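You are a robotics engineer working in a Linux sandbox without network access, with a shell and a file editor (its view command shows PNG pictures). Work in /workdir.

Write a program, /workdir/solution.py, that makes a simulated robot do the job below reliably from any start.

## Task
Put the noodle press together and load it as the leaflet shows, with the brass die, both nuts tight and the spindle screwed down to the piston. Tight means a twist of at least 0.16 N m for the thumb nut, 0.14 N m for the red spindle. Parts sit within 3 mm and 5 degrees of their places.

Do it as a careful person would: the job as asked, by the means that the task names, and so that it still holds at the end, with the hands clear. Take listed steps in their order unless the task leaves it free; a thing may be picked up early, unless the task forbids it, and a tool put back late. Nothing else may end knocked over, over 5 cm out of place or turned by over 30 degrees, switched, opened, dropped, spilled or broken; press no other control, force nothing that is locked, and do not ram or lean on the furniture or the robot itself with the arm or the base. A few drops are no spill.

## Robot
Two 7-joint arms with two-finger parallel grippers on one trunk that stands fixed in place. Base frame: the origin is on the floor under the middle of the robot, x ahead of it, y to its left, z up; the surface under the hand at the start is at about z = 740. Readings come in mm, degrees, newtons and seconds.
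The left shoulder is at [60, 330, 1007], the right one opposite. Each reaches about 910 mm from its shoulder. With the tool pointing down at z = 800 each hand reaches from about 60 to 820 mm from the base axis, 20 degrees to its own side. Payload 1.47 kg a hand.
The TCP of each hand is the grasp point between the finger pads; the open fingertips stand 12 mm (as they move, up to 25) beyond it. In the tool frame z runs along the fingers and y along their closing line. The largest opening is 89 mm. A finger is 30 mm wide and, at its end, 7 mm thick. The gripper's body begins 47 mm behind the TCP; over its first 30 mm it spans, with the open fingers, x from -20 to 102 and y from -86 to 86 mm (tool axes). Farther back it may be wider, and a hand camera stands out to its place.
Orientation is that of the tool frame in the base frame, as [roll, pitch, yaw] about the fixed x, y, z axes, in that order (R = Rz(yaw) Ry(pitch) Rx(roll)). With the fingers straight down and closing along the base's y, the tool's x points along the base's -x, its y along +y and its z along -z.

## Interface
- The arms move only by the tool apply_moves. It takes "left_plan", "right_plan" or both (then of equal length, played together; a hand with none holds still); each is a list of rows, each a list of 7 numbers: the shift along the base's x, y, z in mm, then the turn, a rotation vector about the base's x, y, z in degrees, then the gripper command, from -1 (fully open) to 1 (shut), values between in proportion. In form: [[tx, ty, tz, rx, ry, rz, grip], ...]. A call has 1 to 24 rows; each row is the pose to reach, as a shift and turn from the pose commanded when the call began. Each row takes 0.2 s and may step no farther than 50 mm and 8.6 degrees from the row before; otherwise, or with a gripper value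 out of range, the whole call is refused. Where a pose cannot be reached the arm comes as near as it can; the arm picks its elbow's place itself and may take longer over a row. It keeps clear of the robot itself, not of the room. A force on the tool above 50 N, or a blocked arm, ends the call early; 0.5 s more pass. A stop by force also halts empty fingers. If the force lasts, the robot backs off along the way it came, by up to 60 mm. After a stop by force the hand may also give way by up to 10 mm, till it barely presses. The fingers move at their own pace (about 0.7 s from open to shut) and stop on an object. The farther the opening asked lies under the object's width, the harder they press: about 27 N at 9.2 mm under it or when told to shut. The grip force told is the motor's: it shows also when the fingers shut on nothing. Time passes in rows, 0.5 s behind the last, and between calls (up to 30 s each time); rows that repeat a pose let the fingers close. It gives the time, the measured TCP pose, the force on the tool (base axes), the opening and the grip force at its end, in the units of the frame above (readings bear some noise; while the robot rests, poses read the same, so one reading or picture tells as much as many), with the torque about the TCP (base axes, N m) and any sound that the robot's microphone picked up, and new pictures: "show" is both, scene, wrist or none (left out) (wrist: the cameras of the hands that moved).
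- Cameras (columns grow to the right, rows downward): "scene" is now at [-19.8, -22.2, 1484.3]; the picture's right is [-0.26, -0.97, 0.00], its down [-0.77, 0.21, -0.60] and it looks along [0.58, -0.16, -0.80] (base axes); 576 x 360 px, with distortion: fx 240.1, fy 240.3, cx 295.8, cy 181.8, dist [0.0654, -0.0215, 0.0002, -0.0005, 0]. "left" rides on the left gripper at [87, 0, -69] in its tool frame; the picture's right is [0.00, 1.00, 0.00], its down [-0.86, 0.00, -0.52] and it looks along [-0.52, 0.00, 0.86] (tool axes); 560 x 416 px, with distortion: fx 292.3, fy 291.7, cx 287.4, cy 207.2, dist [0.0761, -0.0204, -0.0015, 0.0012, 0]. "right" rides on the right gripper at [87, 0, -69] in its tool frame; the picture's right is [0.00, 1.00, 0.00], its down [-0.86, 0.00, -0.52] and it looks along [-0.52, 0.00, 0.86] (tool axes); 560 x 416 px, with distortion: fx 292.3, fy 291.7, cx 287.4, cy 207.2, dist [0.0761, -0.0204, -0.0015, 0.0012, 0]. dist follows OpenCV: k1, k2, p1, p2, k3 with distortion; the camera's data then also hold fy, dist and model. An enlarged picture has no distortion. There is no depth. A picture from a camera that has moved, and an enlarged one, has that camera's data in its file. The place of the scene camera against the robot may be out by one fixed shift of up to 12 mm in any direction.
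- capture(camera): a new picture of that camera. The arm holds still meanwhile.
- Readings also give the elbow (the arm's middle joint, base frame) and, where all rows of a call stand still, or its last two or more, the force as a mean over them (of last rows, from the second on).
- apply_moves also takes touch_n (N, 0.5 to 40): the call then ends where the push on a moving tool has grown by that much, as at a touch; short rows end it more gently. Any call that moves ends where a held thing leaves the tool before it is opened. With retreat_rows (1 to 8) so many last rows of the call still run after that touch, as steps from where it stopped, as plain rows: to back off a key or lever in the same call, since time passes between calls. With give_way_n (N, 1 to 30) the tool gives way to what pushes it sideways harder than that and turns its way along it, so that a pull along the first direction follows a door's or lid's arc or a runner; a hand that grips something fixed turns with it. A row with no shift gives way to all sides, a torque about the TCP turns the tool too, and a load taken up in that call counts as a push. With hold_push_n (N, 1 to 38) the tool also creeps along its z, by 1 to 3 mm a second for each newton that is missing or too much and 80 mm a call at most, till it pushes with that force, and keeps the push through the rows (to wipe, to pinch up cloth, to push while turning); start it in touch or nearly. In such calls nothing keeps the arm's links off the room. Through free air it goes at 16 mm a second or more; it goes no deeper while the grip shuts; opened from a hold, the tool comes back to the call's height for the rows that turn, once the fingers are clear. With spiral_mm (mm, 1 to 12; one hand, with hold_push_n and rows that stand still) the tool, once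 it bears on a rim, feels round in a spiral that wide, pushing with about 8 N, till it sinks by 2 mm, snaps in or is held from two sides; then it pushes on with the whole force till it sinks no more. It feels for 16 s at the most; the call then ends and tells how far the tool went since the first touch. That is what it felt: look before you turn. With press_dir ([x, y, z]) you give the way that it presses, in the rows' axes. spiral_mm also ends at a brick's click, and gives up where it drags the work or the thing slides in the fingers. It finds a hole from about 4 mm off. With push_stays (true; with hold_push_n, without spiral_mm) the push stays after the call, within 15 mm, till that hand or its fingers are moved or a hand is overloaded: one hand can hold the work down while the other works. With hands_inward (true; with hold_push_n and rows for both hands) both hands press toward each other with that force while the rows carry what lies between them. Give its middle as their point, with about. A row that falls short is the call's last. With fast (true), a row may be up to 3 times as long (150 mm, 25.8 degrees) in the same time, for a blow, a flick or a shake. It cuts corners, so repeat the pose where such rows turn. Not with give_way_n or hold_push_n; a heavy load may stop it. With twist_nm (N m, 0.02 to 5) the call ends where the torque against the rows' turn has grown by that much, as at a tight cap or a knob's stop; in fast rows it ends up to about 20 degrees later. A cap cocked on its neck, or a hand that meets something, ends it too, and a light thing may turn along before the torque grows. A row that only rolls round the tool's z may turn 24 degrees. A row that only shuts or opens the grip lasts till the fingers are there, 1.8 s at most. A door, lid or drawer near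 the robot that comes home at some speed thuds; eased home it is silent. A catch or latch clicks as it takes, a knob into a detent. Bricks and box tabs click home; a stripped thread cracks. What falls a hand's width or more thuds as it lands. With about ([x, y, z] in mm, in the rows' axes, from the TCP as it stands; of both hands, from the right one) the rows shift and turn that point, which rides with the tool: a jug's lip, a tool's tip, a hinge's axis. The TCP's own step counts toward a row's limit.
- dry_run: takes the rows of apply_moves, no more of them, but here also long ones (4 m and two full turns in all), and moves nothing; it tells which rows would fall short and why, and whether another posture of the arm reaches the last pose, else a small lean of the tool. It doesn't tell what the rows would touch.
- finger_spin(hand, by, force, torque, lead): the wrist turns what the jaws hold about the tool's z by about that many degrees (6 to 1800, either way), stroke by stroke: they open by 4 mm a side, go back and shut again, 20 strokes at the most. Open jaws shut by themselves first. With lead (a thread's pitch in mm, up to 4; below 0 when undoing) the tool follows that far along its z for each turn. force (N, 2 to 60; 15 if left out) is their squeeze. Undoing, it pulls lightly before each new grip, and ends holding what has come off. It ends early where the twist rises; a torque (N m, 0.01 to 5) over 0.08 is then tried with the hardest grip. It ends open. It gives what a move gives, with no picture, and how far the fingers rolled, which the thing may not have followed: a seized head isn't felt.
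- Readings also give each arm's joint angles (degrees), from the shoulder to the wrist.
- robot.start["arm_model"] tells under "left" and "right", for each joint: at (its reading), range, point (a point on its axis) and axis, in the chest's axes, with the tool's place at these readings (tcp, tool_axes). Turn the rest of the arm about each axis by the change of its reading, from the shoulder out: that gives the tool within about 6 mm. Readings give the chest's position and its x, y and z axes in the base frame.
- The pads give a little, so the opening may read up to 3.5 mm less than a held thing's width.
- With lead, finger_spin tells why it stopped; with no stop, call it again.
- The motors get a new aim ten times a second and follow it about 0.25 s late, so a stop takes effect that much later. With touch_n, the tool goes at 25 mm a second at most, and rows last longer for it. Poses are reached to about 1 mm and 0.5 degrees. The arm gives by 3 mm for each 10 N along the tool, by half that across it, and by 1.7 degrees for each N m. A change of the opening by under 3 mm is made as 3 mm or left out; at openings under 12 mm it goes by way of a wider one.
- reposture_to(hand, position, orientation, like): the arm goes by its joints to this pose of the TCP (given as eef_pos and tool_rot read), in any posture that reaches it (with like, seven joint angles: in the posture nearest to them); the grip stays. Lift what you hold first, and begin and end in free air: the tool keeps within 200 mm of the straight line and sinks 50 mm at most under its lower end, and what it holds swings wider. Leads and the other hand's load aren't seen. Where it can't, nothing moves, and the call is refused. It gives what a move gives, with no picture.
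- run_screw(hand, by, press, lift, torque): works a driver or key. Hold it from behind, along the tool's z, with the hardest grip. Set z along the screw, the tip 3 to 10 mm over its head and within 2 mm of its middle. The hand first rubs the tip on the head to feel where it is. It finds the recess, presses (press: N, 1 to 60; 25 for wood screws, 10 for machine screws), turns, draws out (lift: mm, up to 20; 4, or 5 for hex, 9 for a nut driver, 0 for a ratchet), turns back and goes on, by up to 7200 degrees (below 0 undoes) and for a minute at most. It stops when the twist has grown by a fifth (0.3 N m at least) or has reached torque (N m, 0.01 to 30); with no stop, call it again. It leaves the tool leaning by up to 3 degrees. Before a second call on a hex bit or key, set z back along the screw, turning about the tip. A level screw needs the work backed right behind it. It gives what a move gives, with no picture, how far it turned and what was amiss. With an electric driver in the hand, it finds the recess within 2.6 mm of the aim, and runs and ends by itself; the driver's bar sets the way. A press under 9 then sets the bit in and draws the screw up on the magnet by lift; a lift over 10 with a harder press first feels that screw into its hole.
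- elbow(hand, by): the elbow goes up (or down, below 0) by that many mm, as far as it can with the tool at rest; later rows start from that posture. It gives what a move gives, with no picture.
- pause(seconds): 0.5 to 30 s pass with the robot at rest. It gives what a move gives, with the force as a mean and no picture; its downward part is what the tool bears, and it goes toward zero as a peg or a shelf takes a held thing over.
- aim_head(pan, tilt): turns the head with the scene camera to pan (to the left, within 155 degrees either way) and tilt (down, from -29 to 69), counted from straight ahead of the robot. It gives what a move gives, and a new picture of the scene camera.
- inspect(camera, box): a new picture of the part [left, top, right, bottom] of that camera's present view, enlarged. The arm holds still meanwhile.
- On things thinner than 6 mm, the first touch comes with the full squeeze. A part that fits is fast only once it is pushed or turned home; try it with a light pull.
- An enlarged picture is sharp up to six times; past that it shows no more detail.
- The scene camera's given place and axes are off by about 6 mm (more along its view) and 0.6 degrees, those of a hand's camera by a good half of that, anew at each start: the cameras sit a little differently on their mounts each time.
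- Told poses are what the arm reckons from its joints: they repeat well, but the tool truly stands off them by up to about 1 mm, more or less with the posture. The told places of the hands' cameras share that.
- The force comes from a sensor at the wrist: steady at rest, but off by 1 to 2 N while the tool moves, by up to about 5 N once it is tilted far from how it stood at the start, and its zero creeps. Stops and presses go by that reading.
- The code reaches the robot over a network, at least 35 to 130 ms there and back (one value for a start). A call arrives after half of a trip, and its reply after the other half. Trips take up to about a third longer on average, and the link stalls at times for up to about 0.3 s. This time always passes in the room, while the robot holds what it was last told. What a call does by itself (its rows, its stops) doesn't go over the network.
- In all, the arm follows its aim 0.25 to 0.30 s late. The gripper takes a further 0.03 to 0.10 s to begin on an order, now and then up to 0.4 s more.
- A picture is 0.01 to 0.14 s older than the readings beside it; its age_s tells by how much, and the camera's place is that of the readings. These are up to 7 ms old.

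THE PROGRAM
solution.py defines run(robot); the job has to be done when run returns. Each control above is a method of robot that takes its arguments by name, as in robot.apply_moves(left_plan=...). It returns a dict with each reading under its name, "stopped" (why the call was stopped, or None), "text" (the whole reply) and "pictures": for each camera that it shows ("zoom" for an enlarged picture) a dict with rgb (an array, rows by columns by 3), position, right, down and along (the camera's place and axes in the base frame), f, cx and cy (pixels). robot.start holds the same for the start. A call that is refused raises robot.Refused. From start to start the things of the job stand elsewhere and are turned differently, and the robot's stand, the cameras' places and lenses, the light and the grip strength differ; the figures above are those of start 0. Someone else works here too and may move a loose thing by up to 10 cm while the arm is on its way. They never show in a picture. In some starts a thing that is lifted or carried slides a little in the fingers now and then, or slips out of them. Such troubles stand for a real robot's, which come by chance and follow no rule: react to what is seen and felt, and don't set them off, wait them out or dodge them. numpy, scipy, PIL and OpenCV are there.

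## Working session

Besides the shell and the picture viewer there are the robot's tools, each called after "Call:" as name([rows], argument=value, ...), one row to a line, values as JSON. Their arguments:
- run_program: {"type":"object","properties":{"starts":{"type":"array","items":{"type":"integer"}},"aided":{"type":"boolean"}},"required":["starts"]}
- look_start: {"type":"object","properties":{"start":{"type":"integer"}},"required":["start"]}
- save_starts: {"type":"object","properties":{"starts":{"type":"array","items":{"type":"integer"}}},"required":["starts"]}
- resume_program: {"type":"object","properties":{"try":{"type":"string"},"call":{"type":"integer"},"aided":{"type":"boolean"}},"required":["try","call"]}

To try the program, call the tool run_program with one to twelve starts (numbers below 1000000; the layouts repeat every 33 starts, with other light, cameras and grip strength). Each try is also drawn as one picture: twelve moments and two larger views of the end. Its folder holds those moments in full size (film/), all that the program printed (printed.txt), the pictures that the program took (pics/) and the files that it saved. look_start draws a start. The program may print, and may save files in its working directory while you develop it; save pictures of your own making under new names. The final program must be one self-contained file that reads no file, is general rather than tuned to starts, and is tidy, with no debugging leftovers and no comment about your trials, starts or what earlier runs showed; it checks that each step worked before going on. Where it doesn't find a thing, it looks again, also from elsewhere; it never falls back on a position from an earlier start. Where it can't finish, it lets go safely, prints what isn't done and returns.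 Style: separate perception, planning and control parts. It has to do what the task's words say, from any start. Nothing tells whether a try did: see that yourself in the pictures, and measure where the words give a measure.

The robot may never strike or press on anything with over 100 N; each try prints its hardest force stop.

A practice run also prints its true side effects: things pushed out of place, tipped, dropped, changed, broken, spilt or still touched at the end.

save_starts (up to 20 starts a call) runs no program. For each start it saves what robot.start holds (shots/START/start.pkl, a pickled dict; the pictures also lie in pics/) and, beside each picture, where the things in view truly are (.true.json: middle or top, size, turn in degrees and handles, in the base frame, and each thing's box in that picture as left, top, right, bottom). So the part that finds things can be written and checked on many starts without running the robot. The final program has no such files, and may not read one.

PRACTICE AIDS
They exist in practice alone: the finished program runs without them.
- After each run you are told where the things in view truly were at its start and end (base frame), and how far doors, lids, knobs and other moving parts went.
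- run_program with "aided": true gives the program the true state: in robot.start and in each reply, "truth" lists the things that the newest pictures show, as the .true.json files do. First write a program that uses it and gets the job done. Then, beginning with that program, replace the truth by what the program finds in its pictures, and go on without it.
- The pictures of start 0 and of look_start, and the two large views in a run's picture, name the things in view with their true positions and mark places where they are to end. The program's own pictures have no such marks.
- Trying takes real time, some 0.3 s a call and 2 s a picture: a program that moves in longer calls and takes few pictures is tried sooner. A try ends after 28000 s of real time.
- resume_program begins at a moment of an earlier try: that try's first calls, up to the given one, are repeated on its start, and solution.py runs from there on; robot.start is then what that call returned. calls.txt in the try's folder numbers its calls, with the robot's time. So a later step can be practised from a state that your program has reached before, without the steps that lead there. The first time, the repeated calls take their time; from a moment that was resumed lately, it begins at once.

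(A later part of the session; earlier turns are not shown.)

View /workdir/runs/039_start23/film.png

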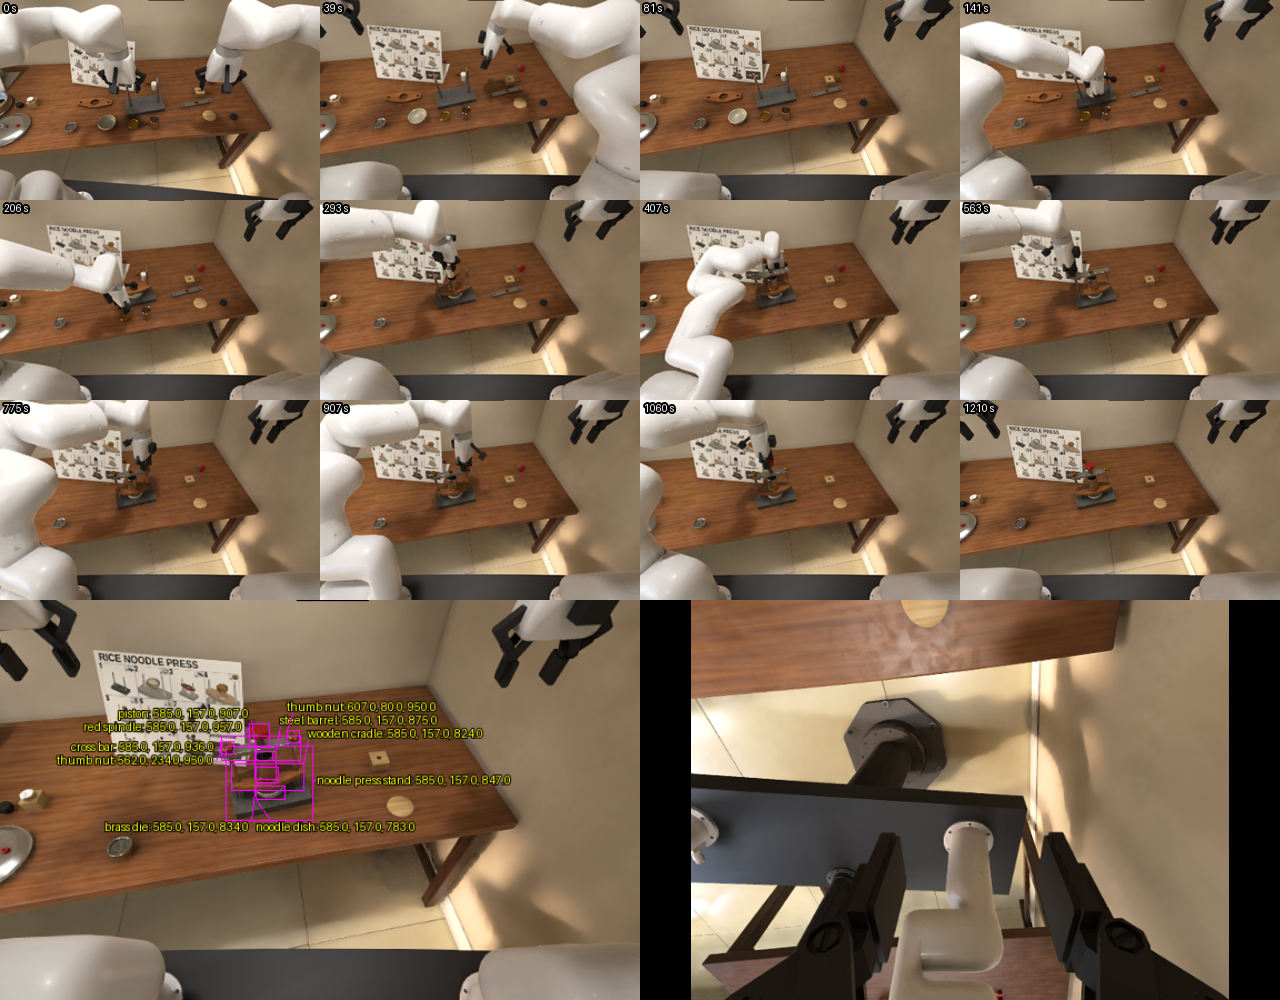

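View /workdir/runs/039_start30/film.png

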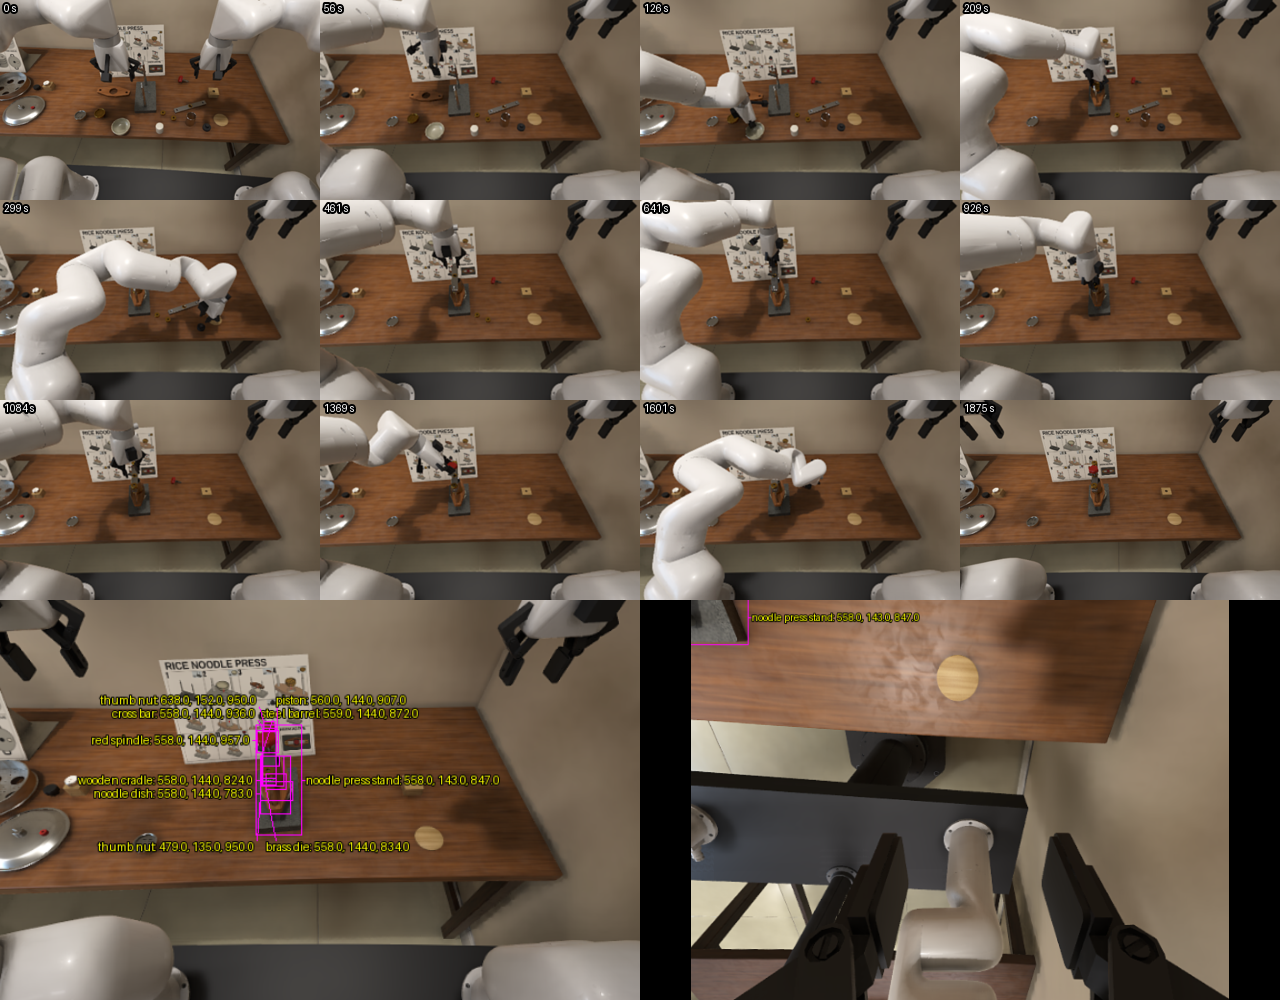

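```bash
cd /workdir; wc -l src/*; cat src/5_job.py
```

```text
    31 src/0_head.py
   479 src/1_geometry.py
   561 src/2_perception.py
   681 src/3_planning.py
   397 src/4_control.py
   664 src/5_job.py
  2813 total


# ======================================================================================
# The job
# ======================================================================================

PARKED = {"left": (430, 400, 1230, 0, 0, 0), "right": (430, -300, 1230, 0, 0, 0)}
MOST_SETBACKS = 11

# How a part is offered to the two posts, try by try.
NUDGES = [pose((x, y, 0), rotation(Z * yaw)) for x, y, yaw in (
    (0, 0, 0), (0, 1.1, 0.8), (0, -1.1, -0.8), (0, 1.1, -0.8), (0, -1.1, 0.8),
    (2, 0, 0), (-2, 0, 0), (0, 2.2, 0), (0, -2.2, 0))]

# A thread's pitch, and in N m the torque that is tight enough and the one aimed at.
Thread = collections.namedtuple("Thread", "pitch enough torque", defaults=(0.28,))

# A step of the leaflet: the part, what it sits on and where, how far above that it is set down, the heights above
# that at which it enters something, the last stretch over which it is a snug fit, and its thread.
Step = collections.namedtuple("Step", "shape base place fall narrows snug thread", defaults=(0.0, None))
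STEPS = [
    Step(DISH, STAND, (0, 0, 24.5), 0, (4,)),
    Step(CRADLE, STAND, (0, 0, 76), 0, (139, 112)),
    Step(DIE, CRADLE, (0, 0, 8), 0, (8,)),
    Step(BARREL, DIE, (0, 0, 12.7), 0, (7,)),
    Step(DOUGH, BARREL, (0, 0, 0), 32, (38,)),
    Step(PISTON, BARREL, (0, 0, 53), 0, (17,), snug=13),
    Step(BAR, STAND, (0, 0, 188), 0, (27,)),
    Step(NUT, STAND, (POST_X, 0, 202), 9, (4,), thread=Thread(1.5, 0.185)),
    Step(NUT, STAND, (-POST_X, 0, 202), 9, (4,), thread=Thread(1.5, 0.185)),
    Step(SPINDLE, BAR, (0, 0, -4), 17, (4,), thread=Thread(4.0, 0.185)),
]


class Job:
    def __init__(self, robot):
        self.rig = Rig(robot)
        self.hands = self.rig.hands
        self.scene = None
        self.press = []  # the stand and the parts that are known to sit in it
        self.pending = None  # the part that has been set in but isn't checked yet
        self.last_seen = None  # where a part that has gone missing was last known to be
        self.doubted = []  # things that a look from above didn't confirm
        self.tries = collections.Counter()  # the grips tried in the present step, by hand and family
        self.failed_puts = 0  # with the present grip
        self.homes = []  # where the stand belongs, while it is drawn aside

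    @property
    def stand(self):
        return self.press[0]

    @property
    def steps_left(self):
        return STEPS[max(len(self.press) - 1, 0):]

    # --- getting about ---

    def go(self, hand, tool, opening=None):
        if opening is not None:
            hand.asked = opening
        width = hand.opening if hand.load is not None else max(hand.opening, hand.asked)
        other = self.hands[other_side(hand.side)]
        hand.travel(plan_route(self.scene, hand.side, hand.tool, tool, width, hand.load, other.balls))

    def park(self, *hands):
        for hand in hands:
            parked = tool_of(hand.side, PARKED[hand.side])
            if hand.misses(parked, 20, 10):
                self.go(hand, parked)

    def take_turn(self, side):
        """The hand of a side, with the other one out of its way."""
        self.park(self.hands[other_side(side)])
        return self.hands[side]

    def unfold(self):
        """Brings both arms from any start into their easy posture, clear of the head's view."""
        for hand in sorted(self.hands.values(), key=lambda hand: hand.side == "left"):
            here = stance_of(hand.side, hand.tool)
            wound = hand.joints[6] * (-1 if hand.side == "left" else 1)
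            here[5] += 360 * round((wound - here[5]) / 360)
            above = np.array([here[0], max(here[1], PARKED["right"][1]), max(here[2], 1130), *here[3:]])
            hand.travel([here, above, np.array(PARKED[hand.side], float)])

    # --- getting to know the room ---

    def survey(self):
        """Finds the stand, calibrates the cameras on it, and finds what else is on the table."""
        self.persist(self.unfold)
        self.find_stand()
        for side in sorted(SIDES, key=lambda side: -length(self.stand.centre - SHOULDERS[side])):
            if not any(self.persist(self.calibrate_hand, side) for _ in range(3)):
                print(f"the {side} camera sees the stand poorly")
        self.persist(self.park, *self.hands.values())
        self.rig.aim_head()
        close = self.rig.head_close()
        self.calibrate_head(close)
        close.camera = close.camera @ self.rig.head_error
        table, leaflets = find_room(self.rig.head_picture())
        self.scene = Scene(table, leaflets + self.press)
        self.scene.things += find_missing(close, self.scene)
        show(close, self.scene.things, "head")

    def find_stand(self):
        for aim in ((0, 52), (20, 45), (-20, 45), (0, 62)):
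            self.rig.aim_head(*aim)
            wide = self.rig.head_picture()
            self.scene = Scene(*find_room(wide))
            self.press = search(wide, STAND, WORK_AREA, self.scene, slack=6)[:1]
            if self.press:
                self.stand.frame[2, 3] = TABLE_Z
                self.scene.things.append(self.stand)
                return
        raise Trouble("the stand is nowhere to be seen", final=True)

    def calibrate_head(self, view):
        """Finds how the head's camera truly sits from where it sees the stand."""
        seen = Scan(view, STAND, *around(self.stand.centre, 50)).candidates(0, 1)[0]
        rough = inverse(view.camera) @ shifted(view.camera, self.stand.frame[:3, 3] - seen.frame[:3, 3])
        results = []
        for ahead in (-12, 0, 12):
            first = rough @ pose(ahead * unit(carry(inverse(view.camera), self.stand.centre)))
            error, stand = calibrate([View(view.rgb, view.camera @ first, view.f, *view.centre)], [self.stand.frame],
                                     (0.5, 0.5, 0.1), (6, 6, 7, 0.4, 0.4, 0.4))
            results.append((stand.score, first @ error))
        self.rig.head_error = max(results, key=lambda result: result[0])[1]
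        trace("head", self.rig.head_error[:3, 3], rotation_vector(self.rig.head_error[:3, :3]), [round(r[0], 2) for r in results])

    def calibrate_hand(self, side):
        """Finds how a hand's camera truly sits and where the stand is; tells whether the views of it agree."""
        hand = self.take_turn(side)
        hand.camera_error = np.eye(4)
        tools = varied(*viewpoints(self.scene, hand.side, self.stand.centre - 25 * Z, (290, 370, 470, 590)), 4)
        views, hiders = [], []
        for tool in sorted(tools, key=lambda tool: stance_of(hand.side, tool)[5]):
            self.go(hand, tool, FULL_OPENING)
            views.append(hand.picture(self.stand.skin, 25))
            hiders.append(hand.fingers)
        guesses = [Scan(view, STAND, *around(self.stand.centre, 130)).candidates(0, 1)[0].frame for view in views]
        hand.camera_error, stand = calibrate(views, guesses, (8, 8, 2), (3.5, 3.5, 6, 0.35, 0.35, 0.35), hiders)
        trace("calibrated", hand.side, hand.camera_error[:3, 3], rotation_vector(hand.camera_error[:3, :3]), stand.score, stand.frame[:3, 3], bearing(stand.frame[:3, 0]))
        self.stand.frame = stand.frame
        return stand.score > 0.42

    def loose(self, shape):
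        return [thing for thing in self.scene.of(shape) if thing not in self.press]

    def is_doubted(self, thing):
        return any(other.shape is thing.shape and length(other.centre - thing.centre) < 15 for other in self.doubted)

    def forget(self, thing):
        """Counts a thing as missing, so that it is looked for anew."""
        self.scene.things.remove(thing)
        self.last_seen = thing.centre

    def look_from_elsewhere(self, target, distances, used=()):
        """Has a hand's camera look at a point, from another direction than the eyes used; gives that hand."""
        options = []
        for side in SIDES:
            for tool, cost in zip(*viewpoints(self.scene, side, target, distances)):
                apart = min((angle_between(carry(tool, CAMERA_AT[:3, 3]) - target, eye - target) for eye in used),
                            default=0)
                options.append((cost - min(apart, 50) / 10, side, tool))
        for _, side, tool in sorted(options, key=lambda option: option[0])[:5]:
            with contextlib.suppress(Trouble):
                self.go(self.take_turn(side), tool, FULL_OPENING)
                return self.hands[side]
        return None

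    def lookouts(self):
        """Goes from one view of the table to the next: near the last trace, from the head, then all over.

        Each gives a picture, the rectangle to search in it, the camera's way to enlarge, and the fingers in view.
        """
        near = self.stand.centre if self.last_seen is None else self.last_seen
        places = [carry(self.stand.frame, (x, y, 0))[:2] for x, y in ((0, 130), (0, -130), (170, 0), (-170, 0))]
        places += list(itertools.product((380, 600, 800), range(-480, 600, 260)))
        places.sort(key=lambda place: length(place - near[:2]))
        for place in ([] if self.last_seen is None else [near[:2]]) + [None] + places:
            if place is None:
                self.park(*self.hands.values())
                yield self.rig.head_close(), WORK_AREA, self.rig.head_picture, None
            elif self.scene.on_table(np.array([[*place, TABLE_Z]])):
                hand = self.look_from_elsewhere(np.append(place, TABLE_Z), (330, 420, 520))
                if hand:
                    yield hand.picture(), around(place, 220), hand.picture, hand.fingers

    def find(self, shape, needed=1):
        """Makes sure that enough loose things of a shape are known, and looks for one that has just gone missing."""
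        enough = len(self.loose(shape)) >= needed
        if enough and self.last_seen is None:
            return
        for count, (view, area, enlarge, fingers) in enumerate(self.lookouts()):
            show(view, [], "search")
            seen = spot(view, shape, area, self.scene, enlarge, fingers)
            found = seen is not None and (seen.trust >= Sighting.SURE or self.stands_a_closer_look(seen, view.eye))
            if found or count > 0 and enough:
                self.scene.things += [seen] if found else []
                self.last_seen = None
                return
        raise Trouble(f"the {shape.name} is nowhere to be seen", final=True)

    def stands_a_closer_look(self, seen, eye):
        """Whether a thing that was faintly seen from an eye also shows from near by and from another side."""
        if seen.trust < Sighting.FAINT or self.is_doubted(seen):
            return False
        hand = self.look_from_elsewhere(seen.centre, (220, 290, 380), [eye])
        if hand and self.look_for(hand, seen):
            return True
        self.doubted.append(seen)
        return False

    # --- taking ---

    def look_for(self, hand, thing):
        """Measures a loose thing from above and tells whether it is there; a faint likeness counts only in place."""
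        scene, view = self.scene.without(thing), hand.picture(thing.skin, 20)
        if not thing.lies_on_table:
            seen = best_fit([view], thing.shape, [thing.frame], (3, 3, 3, 5, 5, 4), hider(scene.things, hand.fingers))
            trace("look up there", thing.shape.name, seen.centre - thing.centre, seen.score)
            show(view, [seen], "look")
            if seen.score > Sighting.LIKELY:
                thing.frame = nearest_twin(thing.shape, seen.frame, thing.frame)
                return True
        seen = search_about(view, thing, scene, hand.fingers)
        trace("look", thing.shape.name, seen and (seen.centre - thing.centre, round(seen.trust, 2), round(seen.rank, 2), round(seen.colour, 2), round(lean(seen.frame), 1)))
        show(view, [seen] if seen else [], "look")
        if seen and seen.trust < (Sighting.FAINT + 0.06 if length(seen.centre - thing.centre) < 6 else Sighting.LIKELY):
            seen = None
        if seen is None or seen.trust < Sighting.SURE:
            wide = hand.picture()
            show(wide, [], "search")
            other = spot(wide, thing.shape, around(thing.centre, 130), scene, hand.picture, hand.fingers)
            if other and other.trust > Sighting.LIKELY and (seen is None or length(other.centre - seen.centre) > 6):
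                seen = most_trusted(seen, other)
        if seen:
            thing.frame = nearest_twin(thing.shape, seen.frame, thing.frame)
        return seen is not None

    def reach_for(self, thing, way):
        """Brings the hand of a plan over a thing, and sees that this still lies as planned; gives the hand."""
        hand, grip = self.take_turn(way.side), way.grip
        planned = thing.frame = way.frames[0]
        self.tries[way.side, grip.family] += 1
        self.go(hand, backed(thing.frame @ grip.frame, HOVER), roomy_opening(grip.width))
        found_again = self.is_doubted(thing)
        if not self.look_for(hand, thing) and not found_again:
            self.forget(thing)
            self.doubted.append(thing)
            raise Trouble(f"the {thing.shape.name} isn't where it was seen")
        if thing.shape is SPINDLE:
            thing.frame = rolled_like(thing.frame, planned)
        change = inverse(planned) @ thing.frame
        if length(change[:3, 3]) > 12 or length(rotation_vector(change[:3, :3])) > 15:
            raise Trouble(f"the {thing.shape.name} lies differently than seen before")
        self.doubted = [other for other in self.doubted if not found_again or other.shape is not thing.shape]
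< truncated lines 277-393 >
... raise Trouble(f"no hand can bring the {step.shape.name} to its place")

    def bring_forward(self, step):
        """Moves a step's part to a free spot, if it couldn't be taken any more once the press has grown."""
        built = [Thing(earlier.shape, self.seat_of(earlier)) for earlier in STEPS[:STEPS.index(step)]]
        for hand in self.hands.values():
            if hand.load is not None:
                self.lay_down(hand)
        self.find(step.shape, 1 + sum(thing.shape is step.shape for thing in built))
        later = self.scene.adding(*built)
        for thing in self.loose(step.shape):
            if self.homes or np.isinf(cost_to_take(later, thing, slack=-0.3)):
                self.make_way(thing)
                for care in CARE:
                    picks, puts = self.holds_for(later, thing, step, care)
                    plan = best_carries([picks]) and plan_relay(self.scene.adding(*self.homes), picks, puts)
                    trace("forward", thing.shape.name, care, plan and plan.cost)
                    if plan:
                        self.lay_down(self.pick(thing, plan.take, picks.shift), plan.take.frames[1])
                        break
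                self.put_stand_back()

    def make_way(self, thing):
        """Draws the bare stand aside, if it keeps both hands from a thing."""
        blocked, free = (cost_to_take(scene, thing, **CARE[-1])
                         for scene in (self.scene, self.scene.without(self.stand)))
        plan = np.isinf(blocked) and np.isfinite(free) and plan_drag_aside(self.scene, self.stand, thing)
        if plan:
            self.homes = self.homes or [Thing(STAND, self.stand.frame)]
            self.drag_stand(plan)

    def put_stand_back(self):
        """Brings the stand back near its place, by a short way, since it turns as it is pushed."""
        for home in self.homes * 3:
            way = (home.centre - self.stand.centre) * (1, 1, 0)
            plan = plan_drag(self.scene, self.stand, way - 20 * unit(way))
            if length(way) > 35 and np.isfinite(plan.cost):
                self.drag_stand(plan)
        self.homes = []

    def drag_stand(self, plan):
        """Draws the stand along, allowing for the fingertips' way to the rim of its recess, and measures it anew."""
        hand, tool = self.take_turn(plan.take.side), self.stand.frame @ plan.take.grip.frame
        self.go(hand, backed(tool, HOVER), roomy_opening(0))
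        hand.drag(tool, plan.shift + 6 * unit(plan.shift), 14.0)
        self.stand.frame = shifted(self.stand.frame, plan.shift)
        trace("stand expected", self.stand.frame[:3, 3], bearing(self.stand.frame[:3, 0]))
        self.calibrate_hand(hand.side)

    # --- putting ---

    def seat_of(self, step, above=0.0):
        bases = ([thing.frame for thing in self.press if thing.shape is step.base]
                 or [self.seat_of(earlier) for earlier in STEPS if earlier.shape is step.base])
        return pose(carry(bases[0], step.place) + Z * above, self.stand.frame[:3, :3])

    @staticmethod
    def rise_for(step):
        return max(step.narrows) + 15.0

    @staticmethod
    def wishes_for(step):
        return {"upright": 3.0 if step.shape is NUT else 1.0, "threaded": step.thread is not None}

    def measure_press(self, hand, riders=()):
        """Sees where the press stands, as the hand's camera has it from here."""
        parts = self.press + list(riders)
        view = hand.picture(np.vstack([thing.skin for thing in parts]), 10)
        hidden_by = hider(parts + ([hand.held] if hand.load else []), hand.fingers)

        def fit_from(start):
            move_together(parts, shifted(start, Z * (TABLE_Z - start[2, 3])))
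            return fit_thing([view], self.stand, (2, 2, 0.7, 0, 0, 0.5), hidden_by, riders=parts[1:])
        known = self.stand.frame
        seen = fit_from(known)
        trace("press", seen.frame[:3, 3] - known[:3, 3], wrap(bearing(seen.frame[:3, 0]) - bearing(known[:3, 0])), round(seen.score, 2))
        if seen.score < 0.36:
            view = hand.picture()
            guesses = Scan(view, STAND, *around(known[:3, 3], 130)).candidates(0, 2)
            guesses = [fit_thing([view], guess, (5, 5, 0, 0, 0, 2), reach=14.0) for guess in guesses]
            others = [fit_from(nearest_twin(STAND, guess.frame, known)) for guess in guesses]
            trace("press wider", [(t.frame[:3, 3] - known[:3, 3], t.score) for t in others])
            seen = max([seen] + [other for other in others if other.score > max(seen.score + 0.08, 0.38)],
                       key=lambda thing: thing.score)
        move_together(parts, seen.frame)
        show(view, parts, "press", hidden_by)
        if length(seen.frame[:3, 3] - known[:3, 3]) > 10 or angle_between(seen.frame[:3, 0], known[:3, 0]) > 5:
            raise Trouble("the press stands elsewhere than before")

    def put(self, hand, step):
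        """Sets the load into its place in the press, or onto its thread, and lets go."""
        rise = self.rise_for(step)
        for extra in (0, 4, 8) if step.shape is DOUGH else (0,):
            cost, goal = self.present_holds(hand, self.seat_of(step, step.fall + extra), rise,
                                            **self.wishes_for(step)).best(hand.side, 0)
            if np.isfinite(cost):
                step = step._replace(fall=step.fall + extra, narrows=[narrow - extra for narrow in step.narrows])
                break
        else:
            self.failed_puts = 2
            raise Trouble(f"the {step.shape.name} can't be put as it sits in the fingers")
        yaw = pose(axes=self.stand.frame[:3, :3].T @ goal[:3, :3])

        def aim(above, nudge=NUDGES[0]):
            return self.seat_of(step, step.fall + above) @ nudge @ yaw @ inverse(hand.load.frame)
        self.failed_puts += 1
        self.take_aim(hand, aim(rise))
        hand.straight(aim(rise - 3))
        hand.straight(aim(rise - 7))
        hand.tare()
        try:
            if step.shape in (CRADLE, BAR):
                self.find_posts(hand, functools.partial(aim, rise - 10))
            self.insert(hand, step)
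        except Trouble:
            if hand.is_holding() and not hand.draw_out(aim(rise)[2, 3]):
                hand.set_opening(roomy_opening(hand.opening))
            raise
        self.pending = Thing(step.shape, hand.held.frame if step.thread else self.seat_of(step))
        self.scene.things.append(self.pending)
        hand.let_go()

    def take_aim(self, hand, tool):
        """Measures load and press from a tool pose, or from beside it if a broad load would hide the press's top."""
        if hand.load.shape in (CRADLE, BAR, SPINDLE):
            skin = np.vstack([thing.skin for thing in self.press])
            tool = plan_lookout(self.scene, hand.side, tool, hand.opening, hand.load,
                                skin[skin[:, 2] > TABLE_Z + POST_TOP - 29])
        self.go(hand, tool)
        if self.measure_load(hand) > 8:
            raise Trouble(f"the {hand.load.shape.name} has slid in the fingers")
        self.measure_press(hand)

    def find_posts(self, hand, aim):
        """Gets the load a little way onto both posts; aim gives the tool's pose just above them for a nudge."""
        for nudge in NUDGES:
            hand.straight(aim(nudge))
            if hand.dip(10.0):
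                return
            hand.draw_out(aim(nudge)[2, 3] + 5)
            self.measure_load(hand, self.press)
        raise Trouble(f"the {hand.load.shape.name} doesn't find both posts")

    def insert(self, hand, step):
        """Lowers the load into the press by feel, and sees that it is down and hasn't just crept up in the fingers."""
        near_enough = 2.5 if step.snug else min(4.5, 0.55 * min(step.narrows))

        def height():
            return hand.held.frame[2, 3] - self.seat_of(step, step.fall)[2, 3]
        for attempt in range(1 if step.shape is DOUGH else 3):
            if attempt == 1 + bool(step.snug):
                hand.spiral_in()
                self.measure_load(hand, self.press)
            hand.lower(hand.tool[2, 3] - height(), step.narrows, step.snug)
            self.measure_load(hand, self.press)
            trace("inserted", height())
            if lean(hand.held.frame) > (15 if step.shape is DOUGH else 5):
                raise Trouble(f"the {step.shape.name} has caught on one side")
            if height() <= near_enough:
                break
        else:
            raise Trouble(f"the {step.shape.name} doesn't go in; it stays {height():.0f} mm too high")
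        if step.thread:
            centre = hand.held.centre
            hand.start_thread(centre, free_turn(self.scene, hand.side, hand.tool, centre, hand.opening), step.thread)

    def tighten(self, thing, step):
        """Screws a part that sits on its thread down until it is tight."""
        travel = thing.frame[2, 3] - self.seat_of(step)[2, 3]
        plan = plan_strokes(Holds(self.scene, step.shape, rolled_like(self.seat_of(step), thing.frame),
                                  Z * max(travel, 1), [thing], spacing=step.shape.period or 15))
        trace("strokes", plan.side, plan.grip.family, plan.angle, round(plan.cost, 1), "travel", travel)
        hand, thing.frame = self.take_turn(plan.side), shifted(plan.frame, Z * travel)
        self.go(hand, backed(thing.frame @ plan.grip.frame, HOVER), roomy_opening(plan.grip.width))
        self.measure_press(hand, [thing])
        view = hand.picture(thing.skin, 15)
        seen = best_fit([view], step.shape, [thing.frame], (1.5, 1.5, 3, 0, 0, 10 if step.shape.period else 0),
                        hider(self.press, hand.fingers))
        trace("on thread", seen.centre - thing.centre, seen.score)
        show(view, [seen], "thread")
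        if seen.score < 0.35:
            self.give_up_pending(None)
        thing.frame = nearest_twin(step.shape, seen.frame, thing.frame)
        hand.close_on(step.shape, thing.frame @ plan.grip.frame, plan.grip.width)
        try:
            torque = hand.screw(thing, self.seat_of(step)[2, 3], plan.angle, step.thread)
        finally:
            hand.let_go()
        print(f"the {step.shape.name} is tight at {torque:.2f} N m")
        thing.frame = rolled_like(self.seat_of(step), thing.frame)

    def confirm(self, thing, step):
        """Checks by sight that a part sits in its place; in doubt, it looks from elsewhere too."""
        hand, eyes = min(self.hands.values(), key=lambda hand: length(hand.tool[:3, 3] - thing.centre)), []
        spread = (2, 2, 2.5, 2, 2, 10 if thing.shape is SPINDLE else 1)
        most_shift, most_lean = (4.5, 8.0) if thing.shape is DOUGH else (3.0, 3.5)  # the dough has play in the barrel
        for _ in range(3):
            self.measure_press(hand, [thing])
            view, hidden_by = hand.picture(thing.skin, 15), hider(self.press, hand.fingers)
            seen = best_fit([view], thing.shape, [thing.frame], spread, hidden_by)
            miss = seen.centre - thing.centre
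            trace("placed", thing.shape.name, self.stand.frame[:3, :3].T @ miss, lean(seen.frame), seen.score)
            show(view, [seen], "placed", hidden_by)
            in_line = seen.score > 0.35 and np.abs(miss[:2]).max() < most_shift and lean(seen.frame) < most_lean
            if in_line and abs(miss[2]) < most_shift:
                thing.frame = shifted(thing.frame, miss * (0.5, 0.5, 0))
                return
            eyes.append(view.eye)
            hand = len(eyes) < 3 and self.look_from_elsewhere(thing.centre, (190, 260, 340), eyes)
            if not hand:
                break
        if step.thread and in_line and miss[2] > 0:
            thing.frame = shifted(thing.frame, Z * miss[2])
            raise Trouble(f"the {thing.shape.name} isn't screwed down yet")
        self.give_up_pending(seen if seen.score > 0.45 else None)

    def give_up_pending(self, seen):
        """Counts the part that was set in as loose again: where it is seen, or else as missing."""
        thing, self.pending = self.pending, None
        if seen:
            thing.frame = seen.frame
        else:
            self.forget(thing)
        raise Trouble(f"the {thing.shape.name} doesn't sit in its place")

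    # --- the course of the job ---

    def install(self, step):
        if self.pending is None:
            self.put(self.fetch(step), step)
        if step.thread:
            self.tighten(self.pending, step)
        self.confirm(self.pending, step)
        self.press.append(self.pending)
        self.pending = None

    def recover(self):
        """After a setback: finds out what the hands still hold, and draws the empty ones back."""
        for hand in self.hands.values():
            if hand.load is not None and not hand.is_holding():
                trace("lost", hand.load.shape.name, "at", hand.held.centre)
                held, step = hand.held, self.steps_left[0]
                seat = self.seat_of(step, step.fall if step.thread else 0)
                if held.shape is step.shape and length((held.frame - seat)[:2, 3]) < 10:
                    self.pending = Thing(step.shape, seat)
                    self.scene.things.append(self.pending)
                else:
                    self.last_seen = held.centre
                hand.let_go()
            elif hand.load is None and self.scene and self.scene.hand_gap(hand.side, hand.tool[None], hand.opening) < 8:
                hand.let_go()

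    def persist(self, action, *arguments):
        """Does something, again after each setback, and gives its result."""
        for setbacks in itertools.count():
            dump(self, len(self.press) - 1)
            try:
                if setbacks:
                    self.recover()
                result = action(*arguments)
                self.tries.clear()
                return result
            except Trouble as trouble:
                print(f"setback: {trouble}")
                if trouble.final or setbacks >= MOST_SETBACKS:
                    raise

    def complete(self):
        for action, step in itertools.product((self.bring_forward, self.install), self.steps_left):
            self.persist(action, step)

    def withdraw(self, hand):
        """Lays down what a hand may hold, and takes it clear of the work."""
        if hand.load is not None:
            self.lay_down(hand)
        if self.scene:
            self.park(hand)


def run(robot):
    job = Job(robot)
    try:
        job.survey()
        job.complete()
        print("the press is put together and loaded")
    except Exception as trouble:
        print(f"stopped: {trouble}")
        trace(traceback.format_exc())
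        print("not done: " + ", ".join(step.shape.name for step in job.steps_left))
    for hand in sorted(job.hands.values(), key=lambda hand: hand.load is not None):
        with contextlib.suppress(Trouble):
            job.persist(job.withdraw, hand)
```

```bash
cd /workdir && cat src/4_control.py
```

```text
# ======================================================================================
# Control
# ======================================================================================

ROWS_PER_CALL, LONGEST_ROW = 24, (49.0, 8.5)
GIVE = np.array([0.15, 0.15, 0.3])  # mm that the tool gives for each newton, in its own axes
TWIST_GIVE = 1.7  # degrees for each N m
DOUGH_SQUEEZE = 4.5  # mm under its width: enough to carry it, far from denting it


class Rig:
    """The robot with its latest readings."""

    def __init__(self, robot):
        self.robot, self.readings = robot, robot.start
        self.hands = {side: Hand(self, side) for side in SIDES}
        self.head, self.head_error = None, np.eye(4)

    def call(self, name, **arguments):
        try:
            reply = getattr(self.robot, name)(**arguments)
        except self.robot.Refused as refusal:
            raise Trouble(f"{name} was refused: {refusal}") from None
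        if "left_eef_pos" in reply:
            self.readings = reply
        return reply

    def picture(self, camera, box, error):
        view = View.of(self.call("inspect", camera=camera, box=[int(round(edge)) for edge in box])["pictures"]["zoom"])
        view.camera = view.camera @ error
        return view

    def size_of(self, camera):
        return np.array(np.shape(self.robot.start["pictures"][camera]["rgb"])[1::-1], float)

    def enlarged(self, camera, frame, error, points=None, margin=0.0):
        """A picture of a camera that stands at a frame, enlarged to some points and a margin in mm around them."""
        lens, size = self.robot.start["pictures"][camera], self.size_of(camera)
        if points is None:
            return self.picture(camera, (0, 0, *size), error)
        seen = carry(inverse(frame), points)
        depths = np.maximum(seen[:, 2:], 30.0)
        pixels = np.clip((lens["cx"], lens["cy"]) + lens["f"] * seen[:, :2] / depths, 0, size)
        span = np.ptp(pixels, axis=0) + 2 * (margin + 3) * lens["f"] / depths.min()
        half = size * np.clip((span / size).max(), 1 / 6, 1) / 2
        middle = np.clip((pixels.min(0) + pixels.max(0)) / 2, half, size - half)
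        return self.picture(camera, np.append(middle - half, middle + half), error)

    def head_picture(self, points=None, margin=0.0):
        return self.enlarged("scene", self.head.camera @ self.head_error, self.head_error, points, margin)

    def aim_head(self, pan=0, tilt=52):
        self.head = View.of(self.call("aim_head", pan=pan, tilt=tilt)["pictures"]["scene"])

    def head_close(self):
        """One sharp picture of the work area, joined from enlarged tiles."""
        (near, right), (far, left) = WORK_AREA
        corners = self.head.project([(near, left, TABLE_Z), (near, right, TABLE_Z), (far + 20, 0, TABLE_Z + 90),
                                     (near, 0, TABLE_Z)])
        columns, rows = self.size_of("scene")
        first, last, top, bottom = max(corners[0, 0], 0), min(corners[1, 0], columns), corners[2, 1], corners[3, 1]
        width = max((last - first + 12) / 3, (bottom - top + 6) / 2 * columns / rows)
        height = width * rows / columns
        return View.joined([self.picture("scene", (column, row, column + width, row + height), self.head_error)
                            for row in (top, bottom - height) for column in np.linspace(first, last - width, 3)])


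class Hand:
    """One arm with its gripper and camera; load is what it holds, as a Thing in the tool frame."""

    def __init__(self, rig, side):
        self.rig, self.side = rig, side
        self.asked, self.load, self.free = FULL_OPENING, None, None
        self.camera_error = np.eye(4)

    def _reading(self, name):
        return np.array(self.rig.readings[f"{self.side}_{name}"], float)

    @property
    def tool(self):
        return pose(self._reading("eef_pos"),
                    Rotation.from_euler("xyz", self._reading("tool_rot"), degrees=True).as_matrix())

    @property
    def opening(self):
        return float(self._reading("grip_width"))

    @property
    def joints(self):
        return self._reading("joint angles")

    @property
    def fingers(self):
        return fingers_at(self.tool, self.opening)

    @property
    def balls(self):
        return arm_balls(self.side, self.tool, self.opening, self.load)

    @property
    def held(self):
        """The load where it is now."""
        return Thing(self.load.shape, self.tool @ self.load.frame)

    def picture(self, points=None, margin=0.0):
        return self.rig.enlarged(self.side, self.tool @ CAMERA_AT @ self.camera_error, self.camera_error, points,
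                                 margin)

    # --- motions ---

    def play(self, rows, **guards):
        """Plays rows of shift, turn and opening; tells whether a guard has ended them."""
        plan = [[*map(float, row[:6]), float(np.clip(1 - 2 * row[6] / FULL_OPENING, -1, 1))] for row in rows]
        stop = self.rig.call("apply_moves", **{f"{self.side}_plan": plan}, **guards)["stopped"]
        if stop and "left the tool" in stop and self.load is not None:
            raise Trouble(f"the {self.load.shape.name} slipped in the {self.side} hand")
        if stop and not ("asked" in stop or "left the tool" in stop or "spiral_mm" in guards):
            raise Trouble(f"the {self.side} arm stopped: {stop}")
        return bool(stop)

    def follow(self, tools, rest=0, **guards):
        """Goes through tool poses, one per row, and rests at the last."""
        origin = self.tool
        tools = [each for leg in zip([origin, *tools], tools)
                 for each in stepped(*leg, *LONGEST_ROW)] + [tools[-1]] * rest
        for first in range(0, len(tools), ROWS_PER_CALL):
            part = tools[first:first + ROWS_PER_CALL]
            rows = [[*(tool[:3, 3] - origin[:3, 3]), *rotation_vector(tool[:3, :3] @ origin[:3, :3].T), self.asked]
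                    for tool in part]
            if self.play(rows, **guards):
                return True
            origin = part[-1]
        return False

    def straight(self, tool, step=20.0, rest=0, **guards):
        """Goes straight to a pose nearby."""
        return self.follow(stepped(self.tool, tool, step, 4.0), rest, **guards)

    def travel(self, route):
        """Follows a planned route; where the wrist swings far, it goes in stages, so that the arm keeps its posture."""
        tools = poses_along(self.side, route, 42.0 if self.load is None else 32.0, 7.5, eased=True)
        twists = Postures(self.side, tools).joints[:, 4]
        stages = np.abs(np.diff(twists, prepend=twists[0])).cumsum() // 45
        way_back = [self.tool]
        for stage in np.unique(stages):
            end = tools[stages == stage][-1]
            posture = Postures(self.side, end)
            self.follow(tools[stages == stage], rest=1)
            way_back[:0] = tools[stages == stage][::-1]
            if self.misses(end, 6.0, 3.0) or np.abs(self.joints - posture.readings).max() > 18:
                self.reposture(end)
                if self.misses(end, 6.0, 3.0) or length(self._reading("elbow") - posture.elbow) > 90:
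                    self.straight(way_back[1])
                    self.follow(way_back[1:], rest=1)
                    raise Trouble(f"the {self.side} arm doesn't get to its aim in a good posture")

    def misses(self, tool, shift, angle):
        miss = inverse(tool) @ self.tool
        return length(miss[:3, 3]) > shift or length(rotation_vector(miss[:3, :3])) > angle

    def reposture(self, tool):
        """Brings the arm into the posture that the plans count on, if need be with the elbow raised first."""
        posture = Postures(self.side, tool)
        aim = {"hand": self.side, "position": tool[:3, 3].tolist(), "like": posture.readings.tolist(),
               "orientation": Rotation.from_matrix(tool[:3, :3]).as_euler("xyz", degrees=True).tolist()}
        with contextlib.suppress(Trouble):
            try:
                self.rig.call("reposture_to", **aim)
            except Trouble:
                trace("reposture refused")
                self.rig.call("elbow", hand=self.side,
                              by=float(np.clip(posture.elbow[2] - self._reading("elbow")[2], 20, 200)))
                self.rig.call("reposture_to", **aim)

    def set_opening(self, opening):
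        self.asked = opening
        self.play([[0, 0, 0, 0, 0, 0, opening]] * 2)

    def rest(self):
        self.set_opening(self.asked)

    def is_holding(self):
        forces = []
        for _ in range(4):
            self.rest()
            forces.append(self._reading("gripper_force"))
        return self.opening > 3.5 and np.mean(forces) > 0.7

    def close_on(self, shape, tool, width):
        """Comes along the tool's axis to a pose and grips a thing of some width there."""
        self.straight(backed(tool, HOVER - 15))
        if self.straight(tool, 5, touch_n=5.0) and self.misses(tool, 3, 3):
            self.straight(backed(tool, HOVER))
            raise Trouble(f"the fingers met something on their way to the {shape.name}")
        self.straight(tool)
        self.tare()
        self.set_opening(width - DOUGH_SQUEEZE if shape is DOUGH else 0.0)
        trace("closed", shape.name, self.opening, self._reading("gripper_force"), "push", self.push)
        if abs(self.opening - width) > (8.0 if shape is DOUGH else 6.0):
            self.set_opening(roomy_opening(width))
            self.straight(backed(tool, HOVER))
            raise Trouble(f"the fingers didn't close on the {shape.name}")

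    def let_go(self):
        """Opens the fingers, if they grip, and draws back along the tool's axis."""
        soft, self.load = self.load is not None and self.load.shape is DOUGH, None
        if self.asked < self.opening - 1 or soft:
            self.set_opening(roomy_opening(self.opening + 6 * soft))
        self.straight(plan_retreat(self.side, self.tool), 15, rest=1)

    # --- feeling ---

    def tare(self):
        """Takes the present force and torque as those of a free tool."""
        self.rest()
        self.free = np.array([self._reading("ft_force"), self._reading("torque")]) @ self.tool[:3, :3]

    @property
    def push(self):
        return self._reading("ft_force") - self.tool[:3, :3] @ self.free[0]

    @property
    def twist(self):
        return self._reading("torque") - self.tool[:3, :3] @ self.free[1]

    def give_way(self, down_force, sideways=1.0):
        """Shifts and turns the tool so that it presses down with a force, and is relieved of what pushes it aside."""
        axes = self.tool[:3, :3]
        shift = axes @ (GIVE * (axes.T @ (self.push * (sideways, sideways, 1) - down_force * Z)))
        self.play([[*shift, 0, 0, sideways * TWIST_GIVE * self.twist[2], self.asked]] * 2)

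    def feel_down(self, seat_height, narrows=()):
        """Sinks until the load touches something; it goes slowly at the narrows, given as heights above the seat."""
        here, heights = self.tool, [self.tool[2, 3] - seat_height]
        while heights[-1] > -3.0:
            heights.append(heights[-1]
                           - (1.5 if any(-3 < heights[-1] - narrow < 8 for narrow in (0, *narrows)) else 4.5))
        return self.follow([shifted(here, Z * (height - heights[0])) for height in heights[1:] or heights], touch_n=3.0)

    def ease_down(self, seat_height, hardest):
        """Presses the load on while giving way to the side; tells whether it has come loose or home."""
        heights = [self.tool[2, 3]]
        while len(heights) < 25:
            wanted = min(max(self.push[2], 0) + 6.0, hardest(heights[-1] - seat_height))
            self.give_way(wanted, 1.6)
            heights.append(self.tool[2, 3])
            trace("   ease", round(heights[-1] - seat_height, 1), self.push, self.twist)
            if heights[-1] < seat_height + 0.6 or (heights[0] - heights[-1] > 2 and self.push[2] < 2):
                return True
            if len(heights) > 4 and heights[-4] - heights[-1] < 0.25 and self.push[2] > wanted - 2.5:
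                break
        return False

    def spiral_in(self):
        """Feels round for the hole under the load."""
        trace("   spiral from", self.tool[2, 3])
        self.play([[0, 0, 0, 0, 0, 0, self.asked]] * 2, hold_push_n=9.0, press_dir=[0, 0, -1], spiral_mm=3.5)
        trace("   spiral to", self.tool[2, 3])
        self.give_way(0.5)

    def lower(self, seat_height, narrows, snug=0.0):
        """Lowers the load until it bears on its seat or sticks; over the last, snug stretch it gets a firm push."""
        gentle = 2.0 if self.load.shape is DOUGH else 10.0
        for _ in range(8):
            self.feel_down(seat_height, narrows)
            left = self.tool[2, 3] - seat_height
            trace("lower left", round(left, 2))
            if left <= 0.8:
                return
            loose = self.ease_down(seat_height, lambda height: 36.0 if height < snug else gentle)
            self.give_way(0.5)
            if not loose or self.tool[2, 3] < seat_height + 1.5:
                return

    def dip(self, depth):
        """Sinks by a depth while giving way to the side; tells whether the load then hangs free."""
        bottom = shifted(self.tool, Z * -depth)
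        self.straight(bottom, 1.5, touch_n=3.0)
        self.rest()
        for _ in range(7):
            trace("   dip", self.tool[2, 3] - bottom[2, 3], self.push, self.twist)
            if self.tool[2, 3] < bottom[2, 3] + 1.5:
                return self.push[2] < (1.0 if length(self.twist[:2]) > 0.08 else 3.0)
            self.give_way(min(max(self.push[2], 0) + 6.0, 10.0), 1.6)
        return False

    def draw_out(self, height):
        """Sets a caught load level again and lifts the tool to a height; tells whether the load has come free."""
        for _ in range(5):
            self.give_way(0.0)
            held = self.held
            if 1.5 < lean(held.frame) < 12:
                level = turned_about(self.tool, held.centre, swing(held.frame[:3, 2], Z))
                sinking = (held.skin - carry(level, self.load.skin))[:, 2].max()
                self.straight(shifted(level, Z * sinking), 2, touch_n=12.0)
            if not self.straight(shifted(self.tool, Z * max(height - self.tool[2, 3], 0)), 5, touch_n=12.0):
                return True
        return False

    def drag(self, tool, shift, push):
        """Sets the shut fingertips on a thing, and draws it along the table under a push."""
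        self.set_opening(0.0)
        self.straight(shifted(tool, Z * 10))
        self.feel_down(tool[2, 3] - 4, (4,))
        trace("drag from", self.tool[:3, 3], "planned", tool[:3, 3], self._reading("ft_force"), self.tool[:3, 2])
        end = self.tool[:3, 3] + shift
        for _ in range(3):
            left = (end - self.tool[:3, 3]) * (1, 1, 0)
            if length(left) > 4:
                self.straight(shifted(self.tool, left), 6, rest=2, hold_push_n=push, press_dir=[0, 0, -1])
                trace("drag to", self.tool[:3, 3], self._reading("ft_force"))
        show(self.picture(), [], "dragged")
        self.straight(shifted(self.tool, Z * LIFT), 10, rest=1)
        self.set_opening(roomy_opening(0))

    # --- screwing ---

    def twist_about(self, centre):
        """The torque with which the load resists a clockwise turn about an upright axis."""
        return self.twist[2] + np.cross(self.tool[:3, 3] - centre, self.push)[2] / 1000

    def turn_down(self, centre, angle, pitch, **guards):
        """Turns clockwise about an upright axis and follows a thread; gives the angle turned."""
        start = self.tool
        self.follow([shifted(turned_about(start, centre, Z * -part), Z * -pitch * part / 360)
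                     for part in np.linspace(0, angle, 1 + math.ceil(angle / 8))[1:]], rest=0
                    if guards else 1, **guards)
        return (-rotation_vector(self.tool[:3, :3] @ start[:3, :3].T)[2] + 90) % 360 - 90

    def start_thread(self, centre, angle, thread):
        """Gives a load on its thread a first turn under a light push, and tries with a light pull that it holds."""
        for part in np.diff(np.linspace(0, angle, 1 + math.ceil(angle / 45))):
            self.give_way(4.0)
            self.turn_down(centre, part, thread.pitch, twist_nm=thread.torque)
            trace("   first turn", round(part), self.tool[2, 3], self.push, self.twist_about(centre))
        self.give_way(0.0)
        start = self.tool[2, 3]
        for _ in range(12):
            self.straight(shifted(self.tool, Z * 1.7), rest=1)
            trace("   pull", self.tool[2, 3], self.push)
            if self.push[2] < -3.0 or self.tool[2, 3] > start + 5:
                break
        if self.push[2] >= -3.0:
            raise Trouble(f"the {self.load.shape.name} doesn't catch its thread")
        self.give_way(0.0)

    def stroke(self, centre, angle, thread, creeps=0):
        """One stroke on a thread, until it is tight or the fingers slip; gives the angle turned and the highest torque.

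        It creeps from degree to degree where the torque rises, and for so many steps at its beginning.
        """
        turned = torque = peak = 0.0
        while turned < angle + (12 if torque > 0.3 * thread.torque else -4):
            if creeps > 0 or torque > 0.25 * thread.torque:
                creep = 2.0 if torque < 0.65 * thread.torque else 1.0
                self.turn_down(centre, creep, thread.pitch)
                turned, creeps = turned + creep, creeps - 1
            else:
                turned += max(self.turn_down(centre, angle - turned, thread.pitch, twist_nm=0.6 * thread.torque), 1.0)
                self.rest()
                creeps = 1
            torque = self.twist_about(centre)
            peak = max(peak, torque)
            trace("   stroke" if creeps == 1 else "   creep", round(turned), "z", self.tool[2, 3], self.push, "twist", torque)
            if peak >= thread.torque or peak > max(thread.enough, torque / 0.7):
                break
        return turned, peak

    def screw(self, thing, seat_height, angle, thread):
        """Screws a gripped thing down stroke by stroke, to about a height, until it is tight; gives the torque reached.

        Where the fingers slip before the thread's full torque, it takes three strokes in a row that reach enough.
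        """
        start, centre, sunk, peaks = self.tool, thing.centre, 0.0, []
        wide, travel = roomy_opening(self.opening), thing.frame[2, 3] - seat_height
        while sunk < travel + 4.0:
            before = self.tool
            self.give_way(1.5)
            start = shifted(start, (self.tool - before)[:3, 3] * (1, 1, 0))
            turned, peak = self.stroke(centre, angle, thread, 4 if peaks else 0)
            peaks = peaks + [peak] if peak > thread.enough else []
            sunk += thread.pitch * turned / 360
            thing.frame[2, 3] = seat_height + max(travel - sunk, 0)
            lever = np.eye(3) - rotation(Z * -turned)
            centre += lever.T @ self.push * GIVE[0] / (lever[0] @ lever[0] + 0.5)
            self.give_way(0.0)
            self.set_opening(wide)
            if peak >= thread.torque or len(peaks) == 3:
                return max(peaks)
            grip = shifted(start, Z * -min(sunk, travel))
            self.follow([turned_about(grip, centre, Z * -part)
                         for part in np.linspace(turned, 0, 1 + math.ceil(turned / 8))[1:]], rest=1)
            self.tare()
            self.set_opening(0.0)
        raise Trouble(f"the {thing.shape.name} turns without coming tight")
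```

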